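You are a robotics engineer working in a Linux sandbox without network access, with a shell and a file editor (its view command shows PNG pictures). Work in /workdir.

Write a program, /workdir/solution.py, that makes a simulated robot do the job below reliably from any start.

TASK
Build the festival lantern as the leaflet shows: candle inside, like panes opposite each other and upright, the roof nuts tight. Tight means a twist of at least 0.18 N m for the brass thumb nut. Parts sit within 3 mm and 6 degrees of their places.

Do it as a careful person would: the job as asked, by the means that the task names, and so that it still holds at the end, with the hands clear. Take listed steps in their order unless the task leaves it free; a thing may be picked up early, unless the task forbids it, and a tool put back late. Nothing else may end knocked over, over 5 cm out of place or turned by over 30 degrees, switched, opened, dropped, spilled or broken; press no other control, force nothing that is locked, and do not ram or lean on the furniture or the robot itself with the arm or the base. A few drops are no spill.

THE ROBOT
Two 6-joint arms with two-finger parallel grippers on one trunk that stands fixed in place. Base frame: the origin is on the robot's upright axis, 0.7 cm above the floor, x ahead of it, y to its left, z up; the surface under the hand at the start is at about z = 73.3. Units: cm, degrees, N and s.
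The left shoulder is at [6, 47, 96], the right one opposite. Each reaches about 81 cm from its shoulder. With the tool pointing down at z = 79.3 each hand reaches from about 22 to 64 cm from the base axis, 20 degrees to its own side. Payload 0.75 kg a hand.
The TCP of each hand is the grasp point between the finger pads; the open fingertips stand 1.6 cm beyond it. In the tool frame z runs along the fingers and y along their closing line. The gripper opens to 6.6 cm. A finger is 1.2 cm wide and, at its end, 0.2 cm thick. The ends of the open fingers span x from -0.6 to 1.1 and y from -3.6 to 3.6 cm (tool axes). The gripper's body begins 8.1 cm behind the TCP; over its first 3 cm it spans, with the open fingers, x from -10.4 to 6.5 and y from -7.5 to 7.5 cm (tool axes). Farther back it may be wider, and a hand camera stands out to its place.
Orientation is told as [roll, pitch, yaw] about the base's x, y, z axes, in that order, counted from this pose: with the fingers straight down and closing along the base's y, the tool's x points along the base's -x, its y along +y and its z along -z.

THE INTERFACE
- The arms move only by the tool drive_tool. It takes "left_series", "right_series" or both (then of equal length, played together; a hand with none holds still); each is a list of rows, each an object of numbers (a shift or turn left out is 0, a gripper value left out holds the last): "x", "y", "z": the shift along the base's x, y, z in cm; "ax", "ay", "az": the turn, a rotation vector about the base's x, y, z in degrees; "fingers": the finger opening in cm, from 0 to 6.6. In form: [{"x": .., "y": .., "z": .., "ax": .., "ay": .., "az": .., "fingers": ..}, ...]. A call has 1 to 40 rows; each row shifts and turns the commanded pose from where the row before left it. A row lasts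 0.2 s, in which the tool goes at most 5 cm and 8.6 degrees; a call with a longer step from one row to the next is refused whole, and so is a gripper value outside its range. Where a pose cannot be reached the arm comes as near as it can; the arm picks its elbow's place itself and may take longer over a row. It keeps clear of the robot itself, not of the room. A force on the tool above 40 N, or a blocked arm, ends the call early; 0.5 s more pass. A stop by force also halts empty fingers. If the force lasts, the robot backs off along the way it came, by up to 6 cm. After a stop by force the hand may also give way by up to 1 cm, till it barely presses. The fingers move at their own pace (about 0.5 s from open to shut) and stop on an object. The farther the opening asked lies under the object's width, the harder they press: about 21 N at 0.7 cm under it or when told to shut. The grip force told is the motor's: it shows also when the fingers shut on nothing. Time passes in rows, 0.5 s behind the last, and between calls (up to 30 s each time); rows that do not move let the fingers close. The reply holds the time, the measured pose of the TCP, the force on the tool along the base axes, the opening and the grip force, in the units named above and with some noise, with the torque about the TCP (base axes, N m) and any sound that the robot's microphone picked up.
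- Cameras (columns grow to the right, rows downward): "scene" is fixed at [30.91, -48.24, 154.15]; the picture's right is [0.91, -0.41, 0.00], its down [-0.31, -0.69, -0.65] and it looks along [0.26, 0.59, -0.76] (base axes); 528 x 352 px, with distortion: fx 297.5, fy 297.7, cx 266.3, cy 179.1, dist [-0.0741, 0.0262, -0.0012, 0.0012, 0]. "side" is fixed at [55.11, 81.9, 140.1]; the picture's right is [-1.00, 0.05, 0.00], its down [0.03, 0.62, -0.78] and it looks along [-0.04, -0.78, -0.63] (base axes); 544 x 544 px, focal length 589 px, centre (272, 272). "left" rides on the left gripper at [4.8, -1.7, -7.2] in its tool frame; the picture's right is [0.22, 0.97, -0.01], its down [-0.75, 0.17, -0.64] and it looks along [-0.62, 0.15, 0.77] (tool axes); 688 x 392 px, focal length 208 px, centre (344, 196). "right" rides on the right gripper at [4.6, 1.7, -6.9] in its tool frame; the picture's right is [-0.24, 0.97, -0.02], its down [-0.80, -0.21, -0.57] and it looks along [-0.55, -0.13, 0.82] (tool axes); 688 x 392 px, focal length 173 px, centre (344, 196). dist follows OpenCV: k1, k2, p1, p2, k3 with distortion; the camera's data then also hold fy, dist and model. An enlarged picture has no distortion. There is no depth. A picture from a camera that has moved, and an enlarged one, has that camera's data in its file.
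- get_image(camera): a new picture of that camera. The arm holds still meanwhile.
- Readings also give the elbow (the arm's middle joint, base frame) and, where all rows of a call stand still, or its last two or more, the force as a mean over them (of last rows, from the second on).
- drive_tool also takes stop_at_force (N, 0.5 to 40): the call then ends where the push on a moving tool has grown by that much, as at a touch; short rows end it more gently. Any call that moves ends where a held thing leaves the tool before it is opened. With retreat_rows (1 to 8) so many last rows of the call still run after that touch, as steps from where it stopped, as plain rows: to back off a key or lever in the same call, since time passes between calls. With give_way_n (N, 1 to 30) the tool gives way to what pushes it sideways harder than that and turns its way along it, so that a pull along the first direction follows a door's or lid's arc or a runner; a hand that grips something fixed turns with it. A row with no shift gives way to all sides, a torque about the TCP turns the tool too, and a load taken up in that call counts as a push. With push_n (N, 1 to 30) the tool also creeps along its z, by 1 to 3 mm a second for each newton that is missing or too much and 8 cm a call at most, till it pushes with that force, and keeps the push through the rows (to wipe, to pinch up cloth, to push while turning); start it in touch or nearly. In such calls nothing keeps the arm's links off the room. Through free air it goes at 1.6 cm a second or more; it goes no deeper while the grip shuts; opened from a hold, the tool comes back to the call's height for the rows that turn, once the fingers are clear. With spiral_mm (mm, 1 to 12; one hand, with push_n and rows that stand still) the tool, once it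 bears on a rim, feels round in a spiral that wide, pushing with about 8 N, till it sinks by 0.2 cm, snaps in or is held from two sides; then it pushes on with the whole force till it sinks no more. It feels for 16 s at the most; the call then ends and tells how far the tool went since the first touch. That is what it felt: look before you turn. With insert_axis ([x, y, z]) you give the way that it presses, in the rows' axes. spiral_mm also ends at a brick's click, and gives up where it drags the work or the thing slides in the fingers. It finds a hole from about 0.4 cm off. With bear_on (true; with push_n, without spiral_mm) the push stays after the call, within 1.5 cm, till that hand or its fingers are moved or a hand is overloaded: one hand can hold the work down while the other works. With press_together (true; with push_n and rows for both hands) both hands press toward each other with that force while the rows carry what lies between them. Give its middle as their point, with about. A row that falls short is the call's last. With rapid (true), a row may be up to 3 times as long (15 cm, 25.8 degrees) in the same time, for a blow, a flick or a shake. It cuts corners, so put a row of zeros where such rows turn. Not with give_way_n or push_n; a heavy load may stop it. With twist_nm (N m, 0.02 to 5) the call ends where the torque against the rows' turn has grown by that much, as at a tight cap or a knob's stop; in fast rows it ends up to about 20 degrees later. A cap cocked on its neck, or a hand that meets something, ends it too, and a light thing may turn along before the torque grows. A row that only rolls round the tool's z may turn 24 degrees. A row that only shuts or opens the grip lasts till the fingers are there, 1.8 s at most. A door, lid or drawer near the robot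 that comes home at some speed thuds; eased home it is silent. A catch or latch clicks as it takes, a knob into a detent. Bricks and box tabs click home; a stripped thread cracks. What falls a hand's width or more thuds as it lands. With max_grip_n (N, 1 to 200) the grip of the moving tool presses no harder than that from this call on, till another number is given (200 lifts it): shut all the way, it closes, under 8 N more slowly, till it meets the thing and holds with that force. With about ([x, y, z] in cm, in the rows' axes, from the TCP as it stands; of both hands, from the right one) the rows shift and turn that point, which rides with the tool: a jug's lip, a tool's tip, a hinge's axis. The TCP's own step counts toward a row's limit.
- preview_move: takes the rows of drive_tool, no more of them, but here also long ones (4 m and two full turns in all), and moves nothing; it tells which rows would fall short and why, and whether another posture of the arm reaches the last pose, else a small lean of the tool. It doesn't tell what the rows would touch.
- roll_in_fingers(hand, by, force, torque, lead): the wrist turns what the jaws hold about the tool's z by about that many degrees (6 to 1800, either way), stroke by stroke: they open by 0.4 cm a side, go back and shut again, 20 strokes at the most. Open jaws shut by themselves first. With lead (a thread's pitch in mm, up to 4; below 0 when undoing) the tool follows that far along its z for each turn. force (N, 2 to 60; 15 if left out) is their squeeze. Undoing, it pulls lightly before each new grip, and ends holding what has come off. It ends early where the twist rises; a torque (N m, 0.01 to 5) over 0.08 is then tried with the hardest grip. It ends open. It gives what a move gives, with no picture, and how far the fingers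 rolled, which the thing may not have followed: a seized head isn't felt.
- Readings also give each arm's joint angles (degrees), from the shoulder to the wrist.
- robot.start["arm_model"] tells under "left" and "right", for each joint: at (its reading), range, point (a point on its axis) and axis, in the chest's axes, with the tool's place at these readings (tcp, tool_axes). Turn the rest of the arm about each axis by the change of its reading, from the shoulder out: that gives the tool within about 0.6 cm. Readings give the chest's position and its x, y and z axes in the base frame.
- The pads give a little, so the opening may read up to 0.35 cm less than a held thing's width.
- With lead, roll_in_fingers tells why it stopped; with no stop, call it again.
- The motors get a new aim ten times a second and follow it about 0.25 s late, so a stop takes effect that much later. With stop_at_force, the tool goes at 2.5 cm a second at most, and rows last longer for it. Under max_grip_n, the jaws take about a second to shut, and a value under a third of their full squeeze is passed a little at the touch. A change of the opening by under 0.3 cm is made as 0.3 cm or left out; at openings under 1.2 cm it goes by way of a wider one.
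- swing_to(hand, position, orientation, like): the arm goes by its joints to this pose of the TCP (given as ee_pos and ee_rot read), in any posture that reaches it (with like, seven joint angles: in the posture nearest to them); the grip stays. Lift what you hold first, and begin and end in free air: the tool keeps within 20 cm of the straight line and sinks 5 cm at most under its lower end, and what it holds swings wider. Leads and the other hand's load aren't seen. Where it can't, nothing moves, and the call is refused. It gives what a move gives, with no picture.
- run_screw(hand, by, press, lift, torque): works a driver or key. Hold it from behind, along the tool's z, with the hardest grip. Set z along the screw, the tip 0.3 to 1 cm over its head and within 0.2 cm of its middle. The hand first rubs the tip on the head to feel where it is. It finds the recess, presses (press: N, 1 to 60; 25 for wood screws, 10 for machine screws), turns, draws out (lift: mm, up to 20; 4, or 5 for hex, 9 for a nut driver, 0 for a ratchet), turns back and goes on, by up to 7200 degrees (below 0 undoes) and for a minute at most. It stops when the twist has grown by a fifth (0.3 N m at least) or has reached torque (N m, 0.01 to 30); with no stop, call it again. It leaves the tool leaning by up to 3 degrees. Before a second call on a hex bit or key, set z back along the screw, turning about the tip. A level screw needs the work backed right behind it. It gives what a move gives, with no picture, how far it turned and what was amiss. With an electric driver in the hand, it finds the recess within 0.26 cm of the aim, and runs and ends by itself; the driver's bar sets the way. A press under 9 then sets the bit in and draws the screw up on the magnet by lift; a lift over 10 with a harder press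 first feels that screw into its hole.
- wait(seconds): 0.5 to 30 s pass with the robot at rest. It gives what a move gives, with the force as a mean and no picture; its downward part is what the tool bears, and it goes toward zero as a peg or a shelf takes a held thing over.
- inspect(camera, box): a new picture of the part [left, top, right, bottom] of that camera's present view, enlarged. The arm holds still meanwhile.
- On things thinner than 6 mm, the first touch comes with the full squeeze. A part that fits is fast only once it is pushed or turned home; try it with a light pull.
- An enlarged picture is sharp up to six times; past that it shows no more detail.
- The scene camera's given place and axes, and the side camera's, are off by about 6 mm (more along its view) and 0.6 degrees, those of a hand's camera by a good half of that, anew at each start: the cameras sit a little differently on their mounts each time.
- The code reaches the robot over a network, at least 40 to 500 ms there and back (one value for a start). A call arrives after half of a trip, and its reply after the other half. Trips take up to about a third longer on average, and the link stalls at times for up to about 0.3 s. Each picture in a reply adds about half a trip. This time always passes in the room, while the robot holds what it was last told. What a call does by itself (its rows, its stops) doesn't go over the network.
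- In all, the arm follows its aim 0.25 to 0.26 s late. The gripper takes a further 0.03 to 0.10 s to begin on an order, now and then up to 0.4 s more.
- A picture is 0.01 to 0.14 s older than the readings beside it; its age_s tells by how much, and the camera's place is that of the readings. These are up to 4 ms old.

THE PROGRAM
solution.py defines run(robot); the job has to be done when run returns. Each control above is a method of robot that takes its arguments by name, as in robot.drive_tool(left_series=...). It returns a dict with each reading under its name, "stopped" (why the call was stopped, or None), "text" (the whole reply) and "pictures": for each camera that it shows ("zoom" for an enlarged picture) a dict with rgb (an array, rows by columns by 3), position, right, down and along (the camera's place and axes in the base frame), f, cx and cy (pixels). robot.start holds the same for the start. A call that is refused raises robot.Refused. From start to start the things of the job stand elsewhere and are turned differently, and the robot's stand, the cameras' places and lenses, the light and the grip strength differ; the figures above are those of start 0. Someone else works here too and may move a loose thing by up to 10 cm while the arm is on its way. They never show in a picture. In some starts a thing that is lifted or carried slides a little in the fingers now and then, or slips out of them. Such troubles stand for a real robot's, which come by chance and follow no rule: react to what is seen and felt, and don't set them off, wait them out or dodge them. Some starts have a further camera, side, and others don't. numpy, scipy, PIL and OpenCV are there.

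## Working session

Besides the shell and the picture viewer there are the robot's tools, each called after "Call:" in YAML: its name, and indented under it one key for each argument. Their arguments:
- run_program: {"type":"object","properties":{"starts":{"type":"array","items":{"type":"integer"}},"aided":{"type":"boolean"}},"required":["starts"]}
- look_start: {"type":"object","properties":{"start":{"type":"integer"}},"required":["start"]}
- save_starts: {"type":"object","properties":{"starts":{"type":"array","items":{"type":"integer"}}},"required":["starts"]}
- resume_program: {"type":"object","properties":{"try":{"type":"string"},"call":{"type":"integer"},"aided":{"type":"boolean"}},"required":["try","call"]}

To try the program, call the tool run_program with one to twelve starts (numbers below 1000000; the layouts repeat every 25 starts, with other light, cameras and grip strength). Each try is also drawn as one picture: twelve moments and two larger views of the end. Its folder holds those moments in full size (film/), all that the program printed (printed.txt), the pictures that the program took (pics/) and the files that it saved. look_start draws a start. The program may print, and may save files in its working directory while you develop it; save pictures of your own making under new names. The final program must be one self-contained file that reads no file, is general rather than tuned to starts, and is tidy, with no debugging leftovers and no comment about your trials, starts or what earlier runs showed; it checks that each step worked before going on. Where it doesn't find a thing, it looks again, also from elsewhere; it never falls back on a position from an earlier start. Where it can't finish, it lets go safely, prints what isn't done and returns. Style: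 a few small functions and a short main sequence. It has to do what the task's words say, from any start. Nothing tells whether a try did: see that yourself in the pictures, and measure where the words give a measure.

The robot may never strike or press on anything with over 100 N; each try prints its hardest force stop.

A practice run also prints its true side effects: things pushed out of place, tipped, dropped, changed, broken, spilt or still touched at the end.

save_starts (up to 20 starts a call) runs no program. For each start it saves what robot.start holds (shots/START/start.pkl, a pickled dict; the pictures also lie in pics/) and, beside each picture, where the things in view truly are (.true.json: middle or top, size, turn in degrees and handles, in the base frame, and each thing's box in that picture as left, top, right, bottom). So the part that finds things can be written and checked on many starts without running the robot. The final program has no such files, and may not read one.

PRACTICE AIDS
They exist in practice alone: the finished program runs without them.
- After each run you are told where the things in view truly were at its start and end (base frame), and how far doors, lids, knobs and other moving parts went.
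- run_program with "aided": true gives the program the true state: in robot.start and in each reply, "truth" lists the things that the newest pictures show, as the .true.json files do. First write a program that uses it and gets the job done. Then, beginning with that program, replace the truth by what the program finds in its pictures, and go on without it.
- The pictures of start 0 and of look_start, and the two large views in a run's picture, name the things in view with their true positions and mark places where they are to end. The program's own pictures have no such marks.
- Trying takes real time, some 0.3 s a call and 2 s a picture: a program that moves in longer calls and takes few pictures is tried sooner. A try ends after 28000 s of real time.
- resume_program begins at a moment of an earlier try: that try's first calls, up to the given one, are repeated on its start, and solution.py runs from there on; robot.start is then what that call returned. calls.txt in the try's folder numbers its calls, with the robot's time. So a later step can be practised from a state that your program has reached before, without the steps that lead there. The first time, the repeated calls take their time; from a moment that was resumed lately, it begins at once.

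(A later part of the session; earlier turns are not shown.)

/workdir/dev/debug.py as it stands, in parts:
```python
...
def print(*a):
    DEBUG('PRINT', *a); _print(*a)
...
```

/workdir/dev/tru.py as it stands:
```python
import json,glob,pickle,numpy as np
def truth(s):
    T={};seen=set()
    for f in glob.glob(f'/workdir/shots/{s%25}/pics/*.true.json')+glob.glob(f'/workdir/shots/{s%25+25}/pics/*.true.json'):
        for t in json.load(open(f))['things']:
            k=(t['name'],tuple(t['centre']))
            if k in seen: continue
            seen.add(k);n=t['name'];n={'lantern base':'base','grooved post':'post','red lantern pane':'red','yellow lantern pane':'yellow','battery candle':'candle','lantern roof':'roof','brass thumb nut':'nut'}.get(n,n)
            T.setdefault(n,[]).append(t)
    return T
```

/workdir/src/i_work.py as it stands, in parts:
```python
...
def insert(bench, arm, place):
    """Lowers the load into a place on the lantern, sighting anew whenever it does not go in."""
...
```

```bash
cd /workdir && for f in runs/0{36,37,38,39,40,41,42}_*/debug.txt; do awk -v f=$f '/^plan/{p=$2 $3} /at grasp/ && p ~ /pane/ {l=$0; gsub(/[\[\]]/," ",l); split(l,a," "); t=sqrt(a[6]^2+a[7]^2); if (t>2.5) {printf "\n%s %s tip %.0f %.0f:", f, p,a[6],a[7]; n=3; next}} n>0 && /gap/ {match($0,/gap [^F]*/); printf " %s", substr($0,RSTART,RLENGTH); if ($0 ~ /STOPPED/) printf "STOP"; n--}' $f; done; echo; python3 - <<'E'
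import sys,numpy as np;sys.path.insert(0,'dev')
from tru import truth
o=[]
for s in range(25):
    T=truth(s);P=T.get('red',[])+T.get('yellow',[]);r=[]
    for p in P:
        d=np.array(p['centre'][:2])-(6,47);a=np.radians(p['yaw']);r.append((round(np.hypot(*d),1),round(abs(d@[-np.sin(a),np.cos(a)]),1),round(abs(d@[np.cos(a),np.sin(a)]),1)))
    o.append((max(r),s,len(P),sorted(set(r))[-2][0]))
for x in sorted(o)[::-1][:16]: print(*x[0],'| layout',x[1],'n',x[2],'second',x[3])
E
```

```text
runs/038_start17/debug.txt yellowpane tip -13 -30: gap 1.19 33N  gap 2.89 0N  gap 6.56 0N 
runs/038_start17/debug.txt yellowpane tip -10 -23: gap 1.19 33N  gap 2.89 0N  gap 6.56 0N 
runs/038_start17/debug.txt yellowpane tip -9 -22: gap 1.16 33N  gap 2.86 0N  gap 6.56 0N 
runs/038_start17/debug.txt yellowpane tip -9 -22: gap 1.57 33N  gap 2.86 0N  gap 6.56 0N 
runs/038_start24/debug.txt yellowpane tip -8 -16: gap 0.36 33N  gap 0.27 33N  gap 0.27 33N 
runs/042_start0/debug.txt yellowpane tip -1 -5: gap 0.36 7N  gap 0.34 7N  gap 0.31 21N 
runs/042_start11/debug.txt yellowpane tip -4 -5: gap 0.40 9N  gap 0.38 8N  gap 0.33 28N 
runs/042_start14/debug.txt yellowpane tip -2 -7: gap 0.42 8N  gap 0.42 8N  gap 0.34 33N 
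runs/042_start17/debug.txt yellowpane tip -11 -25: gap 1.40 8N  gap 0.78 7N STOP gap 6.56 0N 
68.3 65.9 18.2 | layout 17 n 4 second 60.2
66.9 51.6 42.6 | layout 11 n 4 second 62.1
64.8 63.8 11.1 | layout 24 n 4 second 59.1
64.4 43.6 47.5 | layout 4 n 4 second 60.7
64.1 59.8 23.0 | layout 18 n 4 second 58.8
64.0 58.2 26.8 | layout 23 n 4 second 58.6
63.7 59.7 22.1 | layout 14 n 4 second 57.7
63.1 62.7 7.5 | layout 20 n 4 second 57.1
62.4 58.6 21.4 | layout 0 n 4 second 56.9
62.4 54.8 29.9 | layout 22 n 4 second 57.2
62.2 58.6 20.8 | layout 1 n 5 second 56.3
61.9 55.7 27.1 | layout 19 n 4 second 56.9
61.6 60.7 10.4 | layout 16 n 4 second 55.9
61.3 55.1 26.9 | layout 15 n 4 second 56.2
61.2 56.6 23.2 | layout 12 n 4 second 56.0
60.7 59.4 12.4 | layout 3 n 4 second 55.3
```

```bash
cd /workdir && wc -l src/*.py && cat src/i_work.py
```

```text
  140 src/a_core.py
  211 src/b_arm.py
   70 src/c_calib.py
   96 src/d_shapes.py
  107 src/e_fit.py
   83 src/f_find.py
  134 src/g_bench.py
  132 src/h_plan.py
  337 src/i_work.py
 1310 total


# ---------------------------------------------------------------- looking at the work

# How far a part may be from where it is thought to be: shift (3), turn (3) and scale.
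STANDING, LEANING = np.array([(0.6, 0.6, 0.35, 0.3, 0.3, 3, 0), (0.6, 0.6, 0.35, 2.5, 0.3, 3, 0)])
CARRIED, PINCHED = np.array([(0.3, 0.3, 1.3, 4, 4, 2, 0), (0.3, 0.3, 0.5, 2, 2, 0, 0)])
RESTING, SEATED = np.array([(0.25, 0.25, 0.05, 0.2, 0.2, 1, 0), (0.15, 0.15, 0.5, 0.5, 0.5, 2, 0)])
DRAWN = np.array([1.8, 1.8, 0.4, 0.3, 0.3, 10, 0])


def measure(bench, part, views, spread, least):
    """Brings a part's pose up to date; it must show at least the given share of its edges."""
    spread = spread * (1, 1, 1, 1, 1, part.shape.period > 0, 1)
    found, agreement = fit(part, views, spread, bench.parts)
    farther, better = fit(part, views, 3 * spread, bench.parts, 600)
    if better > agreement + 0.06:
        DEBUG("  WIDE", agreement, better)
        found, agreement = farther, better
    DEBUG("  measure", part.name, "%.2f" % agreement, step_between(pose(), inverse(part.pose) @ found.pose), found.pose[:3, 3])
    if agreement < least:
        raise Failure(f"the {part.name} is not where it was")
    part.pose = found.pose


def lookout(bench, arm, turn):
    """A pose in which the arm's camera faces the lantern and its hand is well clear of the other one."""
    middle = np.r_[bench.lantern.spot, bench.table + 13]
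    other_hand = KDTree(carry(bench.other(arm).tool, [(0, 0, -8), (0, 0, -20)])[:, :2])
    for distance in range(34, 50):
        tool = hand_pose(middle, arm.bearing(middle) + turn * arm.sign, 22) @ pose(-carry(arm.seat, (0, 0, distance)))
        if other_hand.query(carry(tool, WRIST.edges[:, 0])[:, :2])[0].min() > 14:
            break
    return tool


def watch(bench, arm, *details, spread=STANDING):
    """Measures the lantern from two sides; gives these views and enlarged ones of the details (sets of points)."""
    lantern, arc = bench.lantern, [lookout(bench, arm, turn) for turn in np.linspace(10, -54, 9)]
    if length((arc[-1] - arm.tool)[:3, 3]) < length((arc[0] - arm.tool)[:3, 3]):
        arc.reverse()
    arm.travel(arc[0], bench.ceiling)
    views = [arm.look(points) for points in (lantern.corners, *details)]
    arm.follow([arm.posture(tool) for tool in arc[1:]])
    views += [arm.look(points) for points in (lantern.corners, *details)]
    lantern.pose = upright(lantern.pose[:3, 3], yaw_of(lantern.pose))
    measure(bench, lantern, views, spread, 0.3)
    return views


def sight(bench, arm, place):
    """Measures the load and the lantern together; gives the tool's pose that would put the load at the place.

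    A nut shows well only to the hand that holds it, so then both hands have an equal say in the lantern's pose.
    """
    part, lantern = arm.load, bench.lantern
    part.pose = arm.tool @ arm.hold
    if part.shape is NUT:
        watch(bench, bench.other(arm))
        views, watched = [arm.look(), arm.look(carry(bench.seat(place), part.shape.corners * 2.5))], lantern.pose
        measure(bench, lantern, views, RESTING, 0.3)
        lantern.pose = nudged(watched, step_between(watched, lantern.pose) / 2)
    else:
        views = watch(bench, bench.other(arm), np.r_[part.corners, part.corners - (0, 0, 4)])
    measure(bench, part, views, PINCHED if part.shape is NUT else CARRIED, 0.3 if part.shape is CANDLE else 0.42)
    arm.hold = inverse(arm.tool) @ part.pose
    DEBUG("  seen", step_between(bench.seat(place), part.pose))
    return bench.seat(place) @ inverse(arm.hold)


def seated(bench, name, place, play=0.0):
    """Whether a part of this name is seen at a place of the lantern, or up to `play` above it."""
    arm = max(bench.arms, key=lambda arm: length(arm.tool[:2, 3] - bench.lantern.spot))
    part = Part(name, KINDS[name].shape, bench.seat(place), bench.lantern.scale)
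    views = watch(bench, arm, part.corners)
    rest = replace(bench.lantern, shape=built(bench.done))
    found, agreement = fit(replace(part, pose=bench.seat(place)), views, SEATED, [rest])
    DEBUG("  seated", name, agreement, step_between(bench.seat(place), found.pose))
    x, y, z = (found.pose - bench.seat(place))[:3, 3]
    return agreement > 0.34 and np.hypot(x, y) < 0.3 and -0.4 < z < 0.3 + play


# ---------------------------------------------------------------- handling

def sink(arm, goal, start):
    """Lowers the tool from over `start` above the goal in small steps till it bears; gives how far above that is."""
    height = start + 0.3
    while height > -0.7:
        arm.move(raised(goal, height), pace=0.25, free=height > start - 0.1)
        above = ((arm.tool - goal) @ arm.hold)[2, 3]
        DEBUG("   down", height, ((arm.tool - goal) @ arm.hold)[:3, 3], arm.push)
        if arm.push > 4.5 or height < min(above - 0.65, start - 0.1):
            break
        height -= np.clip(min(0.22 + (start - height) / 4, 0.6 * height), 0.3, 1.2)
    return above


def reach_for(bench, arm, part, grasp):
    """Closes in on a part from above, looking at it on the way, till the fingers stand beside it."""
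    bench.park(bench.other(arm))
    views, over = [], raised(part.pose @ grasp, 8)
    aside = min((over @ pose((5, y, 0)) for y in (5, -5)), key=lambda tool: abs(arm.distance(tool[:3, 3]) - 42))
    for tool in (arm.above(aside, bench.ceiling), over):
        arm.travel(tool, bench.ceiling)
        views.append(arm.look(part.corners))
    measure(bench, part, views, LEANING if part.shape is PANE else STANDING, 0.42)
    arm.move(raised(part.pose @ grasp, 3.2), pace=0.6, fingers=opening_for(part))
    measure(bench, part, [arm.look(part.corners)], RESTING, 0.47)
    for height in (2, 1.2, 0.5, 0):
        arm.move(raised(part.pose @ grasp, height))
        if arm.push > 12:
            raise Failure(f"the fingers met something above the {part.name}")
    DEBUG("  at grasp", step_between(part.pose @ grasp @ PAD, arm.tool @ PAD), arm.push)


def grip(arm, part):
    arm.set_fingers(0, max_grip_n=200)
    DEBUG("  grip", part.name, arm.gap, KINDS[part.name].width * part.scale)
    if not -0.25 < arm.gap - KINDS[part.name].width * part.scale < 0.4:
        raise Failure(f"the fingers missed the {part.name}")


def pick_up(bench, arm, part, grasp):
    """Grips a part and lifts it; a pane is first held lightly, so that it can settle between the pads."""
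    reach_for(bench, arm, part, grasp)
    if part.shape is PANE:
        arm.set_fingers(0, max_grip_n=7)
    else:
        grip(arm, part)
    cant = np.cross(arm.tool[:3, 1], (part.pose @ grasp)[:3, 1])
    squared = nudged(arm.tool @ PAD, np.r_[0, 0, 0, unit(cant) * np.degrees(np.arcsin(length(cant)))])
    straight_up = arm.line(arm.tool, raised(arm.tool, 2.5))
    arm.load, arm.hold = part, PAD @ inverse(squared) @ part.pose
    arm.hold[1, 3] = 0
    part.origin, part.pivot = part.pose, pose((inverse(arm.hold) @ PAD)[:3, 3])
    arm.follow(straight_up[1:], pace=0.5)
    grip(arm, part)


def let_go(arm, part):
    arm.set_fingers(opening_for(part))
    arm.load, arm.hold = None, PAD
    arm.move(raised(arm.tool, 4), pace=0.6)


def set_down(bench, arm, target):
    """Stands the load on the table."""
    part, goal = arm.load, target @ inverse(arm.hold)
    arm.travel(raised(goal, 3), bench.ceiling)
    sink(arm, goal, 1.5)
    let_go(arm, part)
    part.pose = target


def set_aside(bench, part, keep_off):
    """Moves a part to a free spot from which it is easy to take."""
    options = [(arm, part, free_spot(bench, arm, part, keep_off)) for arm in bench.arms]
    arm, part, target, grasp = choose(bench, options)
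    pick_up(bench, arm, part, grasp)
    set_down(bench, arm, target)


def fetch(bench, name, place):
    """Picks up a part of this name so that it can go into a place on the lantern; gives the arm that has it."""
    parts = [part for part in bench.loose if part.name == name]
    if not parts:
        raise Failure(f"no {name} is to be seen")
    options, entry = list(itertools.product(bench.arms, parts, [bench.seat(place)])), KINDS[name].entry * parts[0].scale
    try:
        arm, part, _, grasp = choose(bench, options, entry)
    except OutOfReach:
        set_aside(bench, parts[0], [bench.lantern.spot])
        arm, part, _, grasp = choose(bench, options, entry)
    pick_up(bench, arm, part, grasp)
    return arm


def dithered(goal, count, radius):
    """The count-th of some poses that are spread evenly round the goal."""
    return pose((radius * np.cos(2.4 * count), radius * np.sin(2.4 * count), 0)) @ goal


def finds_stud(arm, goal):
    """Dabs the nut on the stud's end, first beside its hole and then ever wider round it, till it sinks lower."""
    end = sink(arm, goal @ pose((0, 0.5, 0)), 0.8)
    limit = np.clip(end - 0.13, 0.15, 0.36)
    DEBUG("  stud end", end)
    return any(sink(arm, dithered(goal, dab, 0.08 * dab ** 0.5), 0.8) < limit for dab in range(9))


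def insert(bench, arm, place):
    """Lowers the load into a place on the lantern, sighting anew whenever it does not go in."""
    part = arm.load
    entry, goal = KINDS[part.name].entry * part.scale, bench.seat(place) @ inverse(arm.hold)
    arm.travel(raised(goal, entry + 3), bench.ceiling)
    for attempt in range(8):
        arm.move(raised(goal, entry + 1.6))
        arm.move(raised(goal, entry + 1.1))
        goal = dithered(sight(bench, arm, place), attempt, 0.12 * (attempt > 1))
        if finds_stud(arm, goal) if part.shape is NUT else sink(arm, goal, entry + 0.3) < 0.35:
            bench.loose.remove(part)
            return let_go(arm, part)
    raise Failure(f"the {part.name} does not go in")


# ---------------------------------------------------------------- the steps of the job

THREAD, PITCH = 0.55, 0.1
FIRM, TIGHT = 0.24, 0.28  # twists in N m as the wrist reads them, which is with about 0.03 of its own friction


def drag(bench):
    """Clears the base's way of nuts and slides it by a rod, in short steps from which the arm learns the pull."""
    base = bench.lantern
    arm, grasp, way, blocking = plan_drag(bench)
    for nut in blocking:
        set_aside(bench, nut, [at[:2, 3] for at in way])
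    reach_for(bench, arm, base, grasp)
    grip(arm, base)
    offset, free_sag = step_between(way[0], base.pose), arm.sag.copy()
    for at in way[1:]:
        base.pose = nudged(at, offset)
        arm.follow([arm.posture(base.pose @ grasp)], pace=0.5)
        DEBUG("   dragged", step_between(base.pose @ grasp, arm.tool), arm.gap)
    arm.sag = free_sag
    let_go(arm, base)


def within_reach(bench):
    return length(bench.lantern.spot - STATION) < 13 and walls_effort(bench, bench.lantern.pose) <= max(LEANS)


def draw_near(bench):
    """Brings the base to where both hands reach all over it, and makes the two arms agree on its place."""
    if not within_reach(bench):
        drag(bench)
    bench.stand_back()
    places = []
    for arm in bench.arms:
        watch(bench, arm, spread=DRAWN)
        places.append(bench.lantern.pose[:3, 3])
    for arm, place in zip(bench.arms, places):
        arm.correct(arm.errors + np.r_[np.zeros(12), np.mean(places, 0) - place])
    bench.lantern.pose[:3, 3] = np.mean(places, 0)
    if not within_reach(bench):
        raise Failure("the base has not come within reach")


def turn_hand(arm, middle, end, **how):
    """Turns the upright hand about the middle of its pads, to a heading that counts from the arm's direction."""
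    start = wrapped(yaw_of(arm.tool @ FINGERS_DOWN) - arm.bearing(middle))
    headings = arm.bearing(middle) + np.linspace(start, end, int(abs(end - start) / 5) + 2)[1:]
    arm.follow([arm.posture(hand_pose(middle, heading) @ inverse(PAD)) for heading in headings], **how)


def stroke(arm, middle, heading):
    """Turns the gripped nut clockwise till it is tight, the fingers slip or the wrist is at its end; gives the twist."""
    most = 0
    while heading > -155 and most < TIGHT and (most < FIRM or arm.twist > most - 0.06):
        step = 13 if arm.twist < 0.1 else 2.5
        turn_hand(arm, middle, heading - step, pace=4, free=False)
        heading, most = heading - step, max(most, arm.twist)
        if arm.twist > 0.1: DEBUG("   twist", heading, arm.twist, arm.gap, arm.push, (arm.tool @ PAD)[:3, 3] - middle)
    DEBUG("   stroke", (arm.tool @ PAD)[:3, 3] - middle, arm.push, most)
    return most


def screw_down(bench, place, free_strokes):
    """Turns the nut that sits on a stud, stroke by stroke, till two strokes in a row have found it tight."""
    nut = Part("nut", NUT, bench.seat(raised(place, THREAD)), bench.lantern.scale)
    arm = min(bench.arms, key=lambda arm: arm.distance(nut.spot))
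    nut.pose = upright(nut.pose[:3, 3], arm.bearing(nut.spot))
    reach_for(bench, arm, nut, hand_pose((0, 0, 0.9), 0) @ inverse(PAD))
    middle, heading, twists = carry(nut.pose, (0, 0, 0.9)), 0, [0]
    for count in range(14):
        grip(arm, nut)
        if count < free_strokes:
            turn_hand(arm, middle, -160, pace=1.5, free=False)
        else:
            twists.append(stroke(arm, middle, heading))
        if min(twists[-2:]) >= FIRM:
            return let_go(arm, nut)
        arm.set_fingers(opening_for(nut))
        middle[2], heading = max(bench.seat(place)[2, 3] + 0.9, middle[2] - PITCH), 160
        turn_hand(arm, middle + (0, 0, 0.4), heading, pace=1.5)
        turn_hand(arm, middle, heading)
    raise Failure("a nut does not come tight")


def mount_next(bench):
    """Builds in the leaflet's next part and checks that it sits; goes on from where an earlier go ended."""
    name, place = LEAFLET[bench.done]
    CHECKPOINT(bench, name)
    play = THREAD if name == "nut" else 0
    arm = next((arm for arm in bench.arms if arm.load), None)
    if afresh := arm or name not in bench.missing or not seated(bench, name, place, play):
        bench.lantern.shape = built(bench.done)
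        insert(bench, arm or fetch(bench, name, raised(place, play)), raised(place, play))
    if name == "nut":
        screw_down(bench, place, 6 if afresh else 0)
    bench.lantern.shape = built(bench.done + 1)
    if not seated(bench, name, place):
        raise Failure(f"the {name} does not sit in its place")
    bench.done += 1


def persist(bench, step):
    """Does a step; after a mishap it takes stock of the table again and has another go."""
    for go in range(5):
        try:
            if go or not bench.board:
                bench.take_stock()
            return step(bench)
        except bench.mishaps as mishap:
            print(f"Mishap: {mishap}.")
    raise Failure("one step went wrong too often")


def give_up(bench):
    """Puts back what the hands hold and tells what is not done."""
    print("Not built in:", ", ".join(name for name, _ in LEAFLET[bench.done:]))
    with contextlib.suppress(*bench.mishaps):
        bench.stand_back()
        for arm in (arm for arm in bench.arms if arm.load):
            set_down(bench, arm, arm.load.origin)
            bench.park(arm)


def run(robot):
    bench = Bench(robot)
    try:
        persist(bench, draw_near)
        for _ in LEAFLET:
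            persist(bench, mount_next)
        persist(bench, Bench.stand_back)
    except Failure:
        give_up(bench)
```

```bash
cd /workdir && cat src/h_plan.py && cat src/g_bench.py
```

```text
# ---------------------------------------------------------------- planning

STATION = np.array([30, 4])  # where both hands reach all over the lantern
LEANS = sorted(range(-40, 51, 5), key=abs)


def opening_for(part):
    return max(2.9, KINDS[part.name].width * part.scale + 1.8)


def hand_for(part):
    left, right = finger_poses(opening_for(part))
    return WRIST.joined(FINGER, left).joined(FINGER, right)


def effort(bench, arm, hand, obstacles, tool, lift=0.0, tipping=0):
    """How awkward a pose of the tool is; infinite if it is blocked or, also when lifted, out of reach."""
    eased = arm.eased(tool, tipping)
    if eased is None or arm.eased(raised(tool, lift), tipping + 1) is None:
        return np.inf
    near = obstacles[length(obstacles - tool[:3, 3]) < 20]
    room = min(hand.clearance(eased, near), 2 * (carry(eased, hand.corners)[:, 2].min() - bench.table))
    if room < 0.1:
        return np.inf
    forearm, roll = np.abs(arm.posture(eased))[[3, 5]]
    strain = 0.1 * forearm + 0.03 * roll + 20 * max(0, roll - 158)
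    return strain + 4 * length(step_between(tool, eased)[3:]) + 60 * max(0, 0.8 - room)


def plan_carry(bench, arm, part, target, entry):
    """The easiest way for an arm to take a part to a target: its cost, the grasp, and the part's like pose for it."""
    hand, obstacles = hand_for(part), bench.obstacles()
    turns = [pose(turn=(0, 0, yaw)) for yaw in range(0, 360, part.shape.period or 15)]
    tipping = 30 if part.shape is PANE else 0
    best = (np.inf, None, None)
    for lean, heading in itertools.product(LEANS, range(0, 90 if part.shape is ROOF else 1, 15)):
        if abs(lean) > best[0]:
            break
        grasp = hand_pose((0, 0, KINDS[part.name].grasp * part.scale), heading, lean) @ inverse(PAD)
        picks = [effort(bench, arm, hand, obstacles, part.pose @ turn @ grasp, 2, tipping) for turn in turns]
        if abs(lean) + min(picks) < best[0]:
            puts = [effort(bench, arm, hand, obstacles, target @ turn @ grasp, entry + 2) for turn in turns]
            if (cost := abs(lean) + min(picks) + min(puts)) < best[0]:
                pick, put = turns[np.argmin(picks)], turns[np.argmin(puts)]
                best = (cost, put @ grasp, part.pose @ pick @ put.T)
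    return best


def choose(bench, options, entry=0.0):
    """The easiest of the options (arm, part, target), and its grasp."""
    plans = [(*plan_carry(bench, *option, entry), *option) for option in options]
    cost, grasp, like_pose, arm, part, target = min(plans, key=lambda plan: plan[0])
    if cost == np.inf:
        raise OutOfReach(f"no hand can take the {part.name} there")
    part.pose = like_pose
    DEBUG("plan", part.name, arm.side, part.spot, "cost", cost, "lean", 180 - tilt_of(grasp), arm.posture(part.pose @ grasp), arm.posture(target @ grasp))
    return arm, part, target, grasp


def free_spot(bench, arm, part, keep_off):
    """A bare place on the table, well within the arm's reach and away from the given points."""
    spots = np.array(list(itertools.product(range(27, 50), range(-50, 51))))
    busy = ndimage.maximum_filter(ndimage.gaussian_filter(bench.clutter, 4), 25)
    cost = (length(spots - (31, 26 * arm.sign)) + 60 * busy[tuple(((spots - MAP_CORNER) / CELL).astype(int).T)]
            + 10 * np.maximum(0, part.shape.radius + 5 - KDTree(bench.obstacles(part)[:, :2]).query(spots)[0])
            + 10 * np.maximum(0, part.shape.radius + 21 - KDTree(keep_off).query(spots)[0]))
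    return upright((*spots[cost.argmin()], bench.table))


def trail(base, rod, goal, bend):
    """The poses that the base takes when one of its rods is drawn along a curve toward a goal for the base."""
    middle, first = base.spot @ [1, 1j], carry(base.placed, (*rod, 0))[:2] @ [1, 1j]
    reach, goal = abs(first - middle), goal @ [1, 1j]
    bulge = (middle + goal) / 2 + (goal - middle) * (0.6 * abs(bend) + 1j * bend)
    last = goal + reach * np.exp(1j * np.angle(goal - (middle + 2 * bulge) / 3))
    share = np.linspace(0, 1, 25)
    way = (1 - share) ** 2 * first + 2 * share * (1 - share) * bulge + share ** 2 * last
    headings = [np.angle(first - middle)]
    for step in np.diff(way):
        headings.append(headings[-1] + (step * np.exp(-1j * headings[-1])).imag / (2 * reach))
    middles, yaws = way - reach * np.exp(1j * np.array(headings)), np.degrees(headings - headings[0])
    return [upright((at.real, at.imag, base.pose[2, 3]), yaw_of(base.pose) + yaw) for at, yaw in zip(middles, yaws)]


def room_along(way, scale, points):
    """How far the points lie from the base's plate in each pose of its way."""
    return np.array([np.abs(carry(inverse(at), points)[:, :2]).max(1).min() for at in way]) - 7.8 * scale


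def walls_effort(bench, station):
    """How awkward the worst of the panes' places is for the hand by the board, with the base at a station."""
    arm = min(bench.arms, key=lambda arm: arm.distance(bench.board.spot))
    top = np.array([0, 5.5, FLOOR + POST_HEIGHT + KINDS["red pane"].grasp]) * bench.lantern.scale + (0, 0.7, 2)
    return max(next((abs(lean) for lean, heading in itertools.product(LEANS, (0, 180)) if arm.eased(
        station @ pose(turn=(0, 0, side)) @ hand_pose(top, heading, lean) @ inverse(PAD), 0) is not None), 200)
               for side in range(0, 360, 90))


def plan_drag(bench):
    """How to draw the base to the station: the arm, its grasp on a rod, the base's way and the nuts that lie in it."""
    base, nuts = bench.lantern, [part for part in bench.loose if part.shape is NUT]
    fixed, hand, ways = bench.obstacles(base, *nuts), hand_for(base), []
    low = fixed[fixed[:, 2] < bench.table + 2.5]
    for rod in sorted(RODS, key=lambda rod: length(carry(base.placed, (*rod, 0))[:2] - STATION))[:2]:
        for *shift, bend in itertools.product(range(-6, 1), range(-10, 3, 2), np.linspace(-0.7, 0.7, 15)):
            way = trail(base, rod, STATION + shift, bend)
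            room, end = room_along(way, base.scale, low), way[-1][:2, 3]
            blocking = [nut for nut in nuts
                        if room_along(way[::2], base.scale, nut.points)[1:].min() < 1.5 or length(nut.spot - end) < 19]
            squeeze = np.minimum(2.5, room[0] + np.arange(len(way)) * 0.2) - room
            cost = (2 * length(end - STATION) + 60 * max(0, STATION[0] - 3.5 - end[0]) + 30 * squeeze.max(initial=0)
                    + 4 * len(blocking) + abs(wrapped(yaw_of(way[-1]) - yaw_of(way[0]))) / 10 + 5 * abs(bend))
            ways.append((cost, rod, way, blocking))
    best = (np.inf,)
    for cost, rod, way, blocking in sorted(ways, key=lambda option: option[0]):
        if cost > best[0]:
            break
        cost += walls_effort(bench, way[-1])
        for lean, heading, arm in itertools.product(range(5, 51, 5), range(0, 360, 90), bench.arms):
            grasp = hand_pose(np.r_[rod, KINDS["base"].grasp] * base.scale, heading, lean) @ inverse(PAD)
            total = cost + lean / 3
            for at in way[::3]:
                if total < best[0]:
                    total += effort(bench, arm, hand, np.r_[fixed, replace(base, pose=at).points], at @ grasp) / 20
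            if total < best[0]:
                best = (total, arm, grasp, way, blocking)
    if best[0] == np.inf:
        raise OutOfReach("no hand can draw the base near")
    DEBUG("drag", best[0], best[1].side, "lean", 180 - tilt_of(best[2]), base.spot, yaw_of(base.pose), best[3][-1][:2, 3], yaw_of(best[3][-1]), len(best[4]), room_along(best[3], base.scale, low).min(), walls_effort(bench, best[3][-1]))
    return best[1:]


# ---------------------------------------------------------------- the bench

@dataclass
class Kind:
    """How a kind of part is handled: the grasp's height and width, and how deep the part sinks into its seat."""

    shape: Shape
    grasp: float
    width: float
    entry: float


KINDS = {"base": Kind(BASE, 8.5, 0.8, 0), "candle": Kind(CANDLE, 4.9, 3.76, 0.9), "post": Kind(POST, 10, 2.2, 13),
         "red pane": Kind(PANE, 9.7, 0.4, POST_HEIGHT), "yellow pane": Kind(PANE, 9.7, 0.4, POST_HEIGHT),
         "roof": Kind(ROOF, 4.7, 2.24, 1.5), "nut": Kind(NUT, 0.95, 2.45, 0.35)}

# The leaflet's parts in their order, each with its place on the base.
WALLS = [pose(turn=(0, 0, yaw)) @ pose((0, 5.5, FLOOR)) for yaw in (0, 180, 90, 270)]
LEAFLET = [("candle", pose((0, 0, FLOOR))), *[("post", pose((*rod, FLOOR))) for rod in RODS],
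           *zip(("red pane", "red pane", "yellow pane", "yellow pane"), WALLS),
           ("roof", pose((0, 0, FLOOR + POST_HEIGHT))),
           *[("nut", pose((*rod, FLOOR + POST_HEIGHT + EAVES))) for rod in RODS]]


def built(count):
    """The lantern's shape with so many of the leaflet's parts on it."""
    shape = BASE
    for name, place in LEAFLET[:count]:
        shape = shape.joined(KINDS[name].shape, place)
        if name == "roof":
            shape.rim = place[2, 3] + ROOF.rim
    return shape


class Bench:
    """The arms, and what is known of the things on the table."""

    def __init__(self, robot):
        self.arms = [Arm(robot, "left"), Arm(robot, "right")]
        self.lantern = self.board = None
        self.loose, self.done, self.surveys = [], 0, 0
        self.mishaps = (Failure, robot.Refused)

    def other(self, arm):
        return self.arms[arm is self.arms[0]]

    @property
    def parts(self):
        return [part for part in (self.lantern, self.board, *self.loose) if part]

    @property
    def missing(self):
        return Counter(name for name, _ in LEAFLET[self.done:]) - Counter(part.name for part in self.loose)

    @property
    def ceiling(self):
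        """A height at which a hand or its load clears everything."""
        return self.lantern.corners[:, 2].max() + 3.5 if self.lantern else 0

    def obstacles(self, *apart_from):
        return np.concatenate([part.points for part in self.parts if part not in apart_from])

    def seat(self, place):
        """The pose of a place on the lantern."""
        return self.lantern.pose @ upright(place[:3, 3] * self.lantern.scale, yaw_of(place))

    def park(self, arm):
        arm.stand(PARK, self.ceiling)

    def stand_back(self):
        """Frees the hands of all but the loads that they still have, and parks them."""
        for arm in sorted(self.arms, key=lambda arm: -abs(arm.tool[1, 3])):
            arm.set_fingers(0 if arm.load else max(2.9, arm.gap + 1.5))
            if arm.load and arm.gap < 0.4 * KINDS[arm.load.name].width:
                arm.load, arm.hold = None, PAD
            self.park(arm)

    def survey(self):
        """Pictures of the whole table from the empty hands, each time from other places."""
        shift = np.array([-3, 3, 1, 8, -6, 0]) * np.sin(self.surveys * np.array([1, 2, 1, 4, 1, 0]))
        views = []
        self.stand_back()
        for arm in (arm for arm in self.arms if not arm.load):
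            for station in STATIONS:
                arm.stand(station + shift, self.ceiling)
                views.append(arm.look())
        if not self.surveys:
            calibrate(self.arms, views)
        self.surveys += 1
        return views

    def find_lantern(self, views):
        if self.lantern:
            found = find(self.lantern, views, [self.table], [self.lantern.scale])
        else:
            found = find(Part("base", BASE, pose()), views, np.arange(72.2, 76, 0.4), np.arange(0.895, 1.12, 0.035))
        if not found:
            raise Failure("the base is not to be seen")
        self.lantern, self.table = found[0], found[0].pose[2, 3]

    def find_loose(self, views):
        self.loose, scale = [], self.lantern.scale
        for name in ("roof", "candle", "yellow pane", "post", "nut"):
            shape = KINDS[name].shape
            most = sum(KINDS[wanted].shape is shape for wanted, _ in LEAFLET[self.done:])
            feet = self.table + np.arange(-0.33, 1.5 if shape in (POST, PANE) else 0.5, 0.33)
            for part in find(Part(name, shape, pose()), views, feet, [scale], most, [self.lantern, *self.loose]):
                self.loose.append(replace(part, name="red pane") if shape is PANE and is_red(part, views) else part)

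    def take_stock(self):
        """Finds the lantern anew and, if both hands are empty, the loose parts; looks twice if some are missing."""
        views = self.survey()
        self.find_lantern(views)
        if not any(arm.load for arm in self.arms):
            self.find_loose(views)
            if self.missing:
                self.find_loose(views + self.survey())
            self.board = self.board or board_under(self.loose)
            self.clutter = sum(np.abs(fft.ifft2(level_edges(views, self.table + z))) for z in (0.5, 1.5, 3))
        DEBUG("stock", self.lantern.scale, [(p.name, p.pose[:3, 3].round(1).tolist()) for p in self.parts])


def board_under(parts):
    """The board, whose rails hold the panes in a row beside the posts."""
    panes, posts = ([part for part in parts if part.shape is shape] for shape in (PANE, POST))
    if len(panes) < 4 or not posts:
        raise Failure("not all of the panes and posts are to be seen")
    yaw = yaw_of(panes[0].pose)
    yaw += np.median([wrapped(yaw_of(pane.pose) - yaw, 180) for pane in panes])
    row = upright(np.mean([pane.pose[:3, 3] for pane in panes], 0), yaw)
    side, scale = np.sign(sum(carry(inverse(row), post.pose[:3, 3])[0] for post in posts)), panes[0].scale
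    return Part("board", BOARD, row @ pose((4.5 * side * scale, 0, -1.3)), scale)
```

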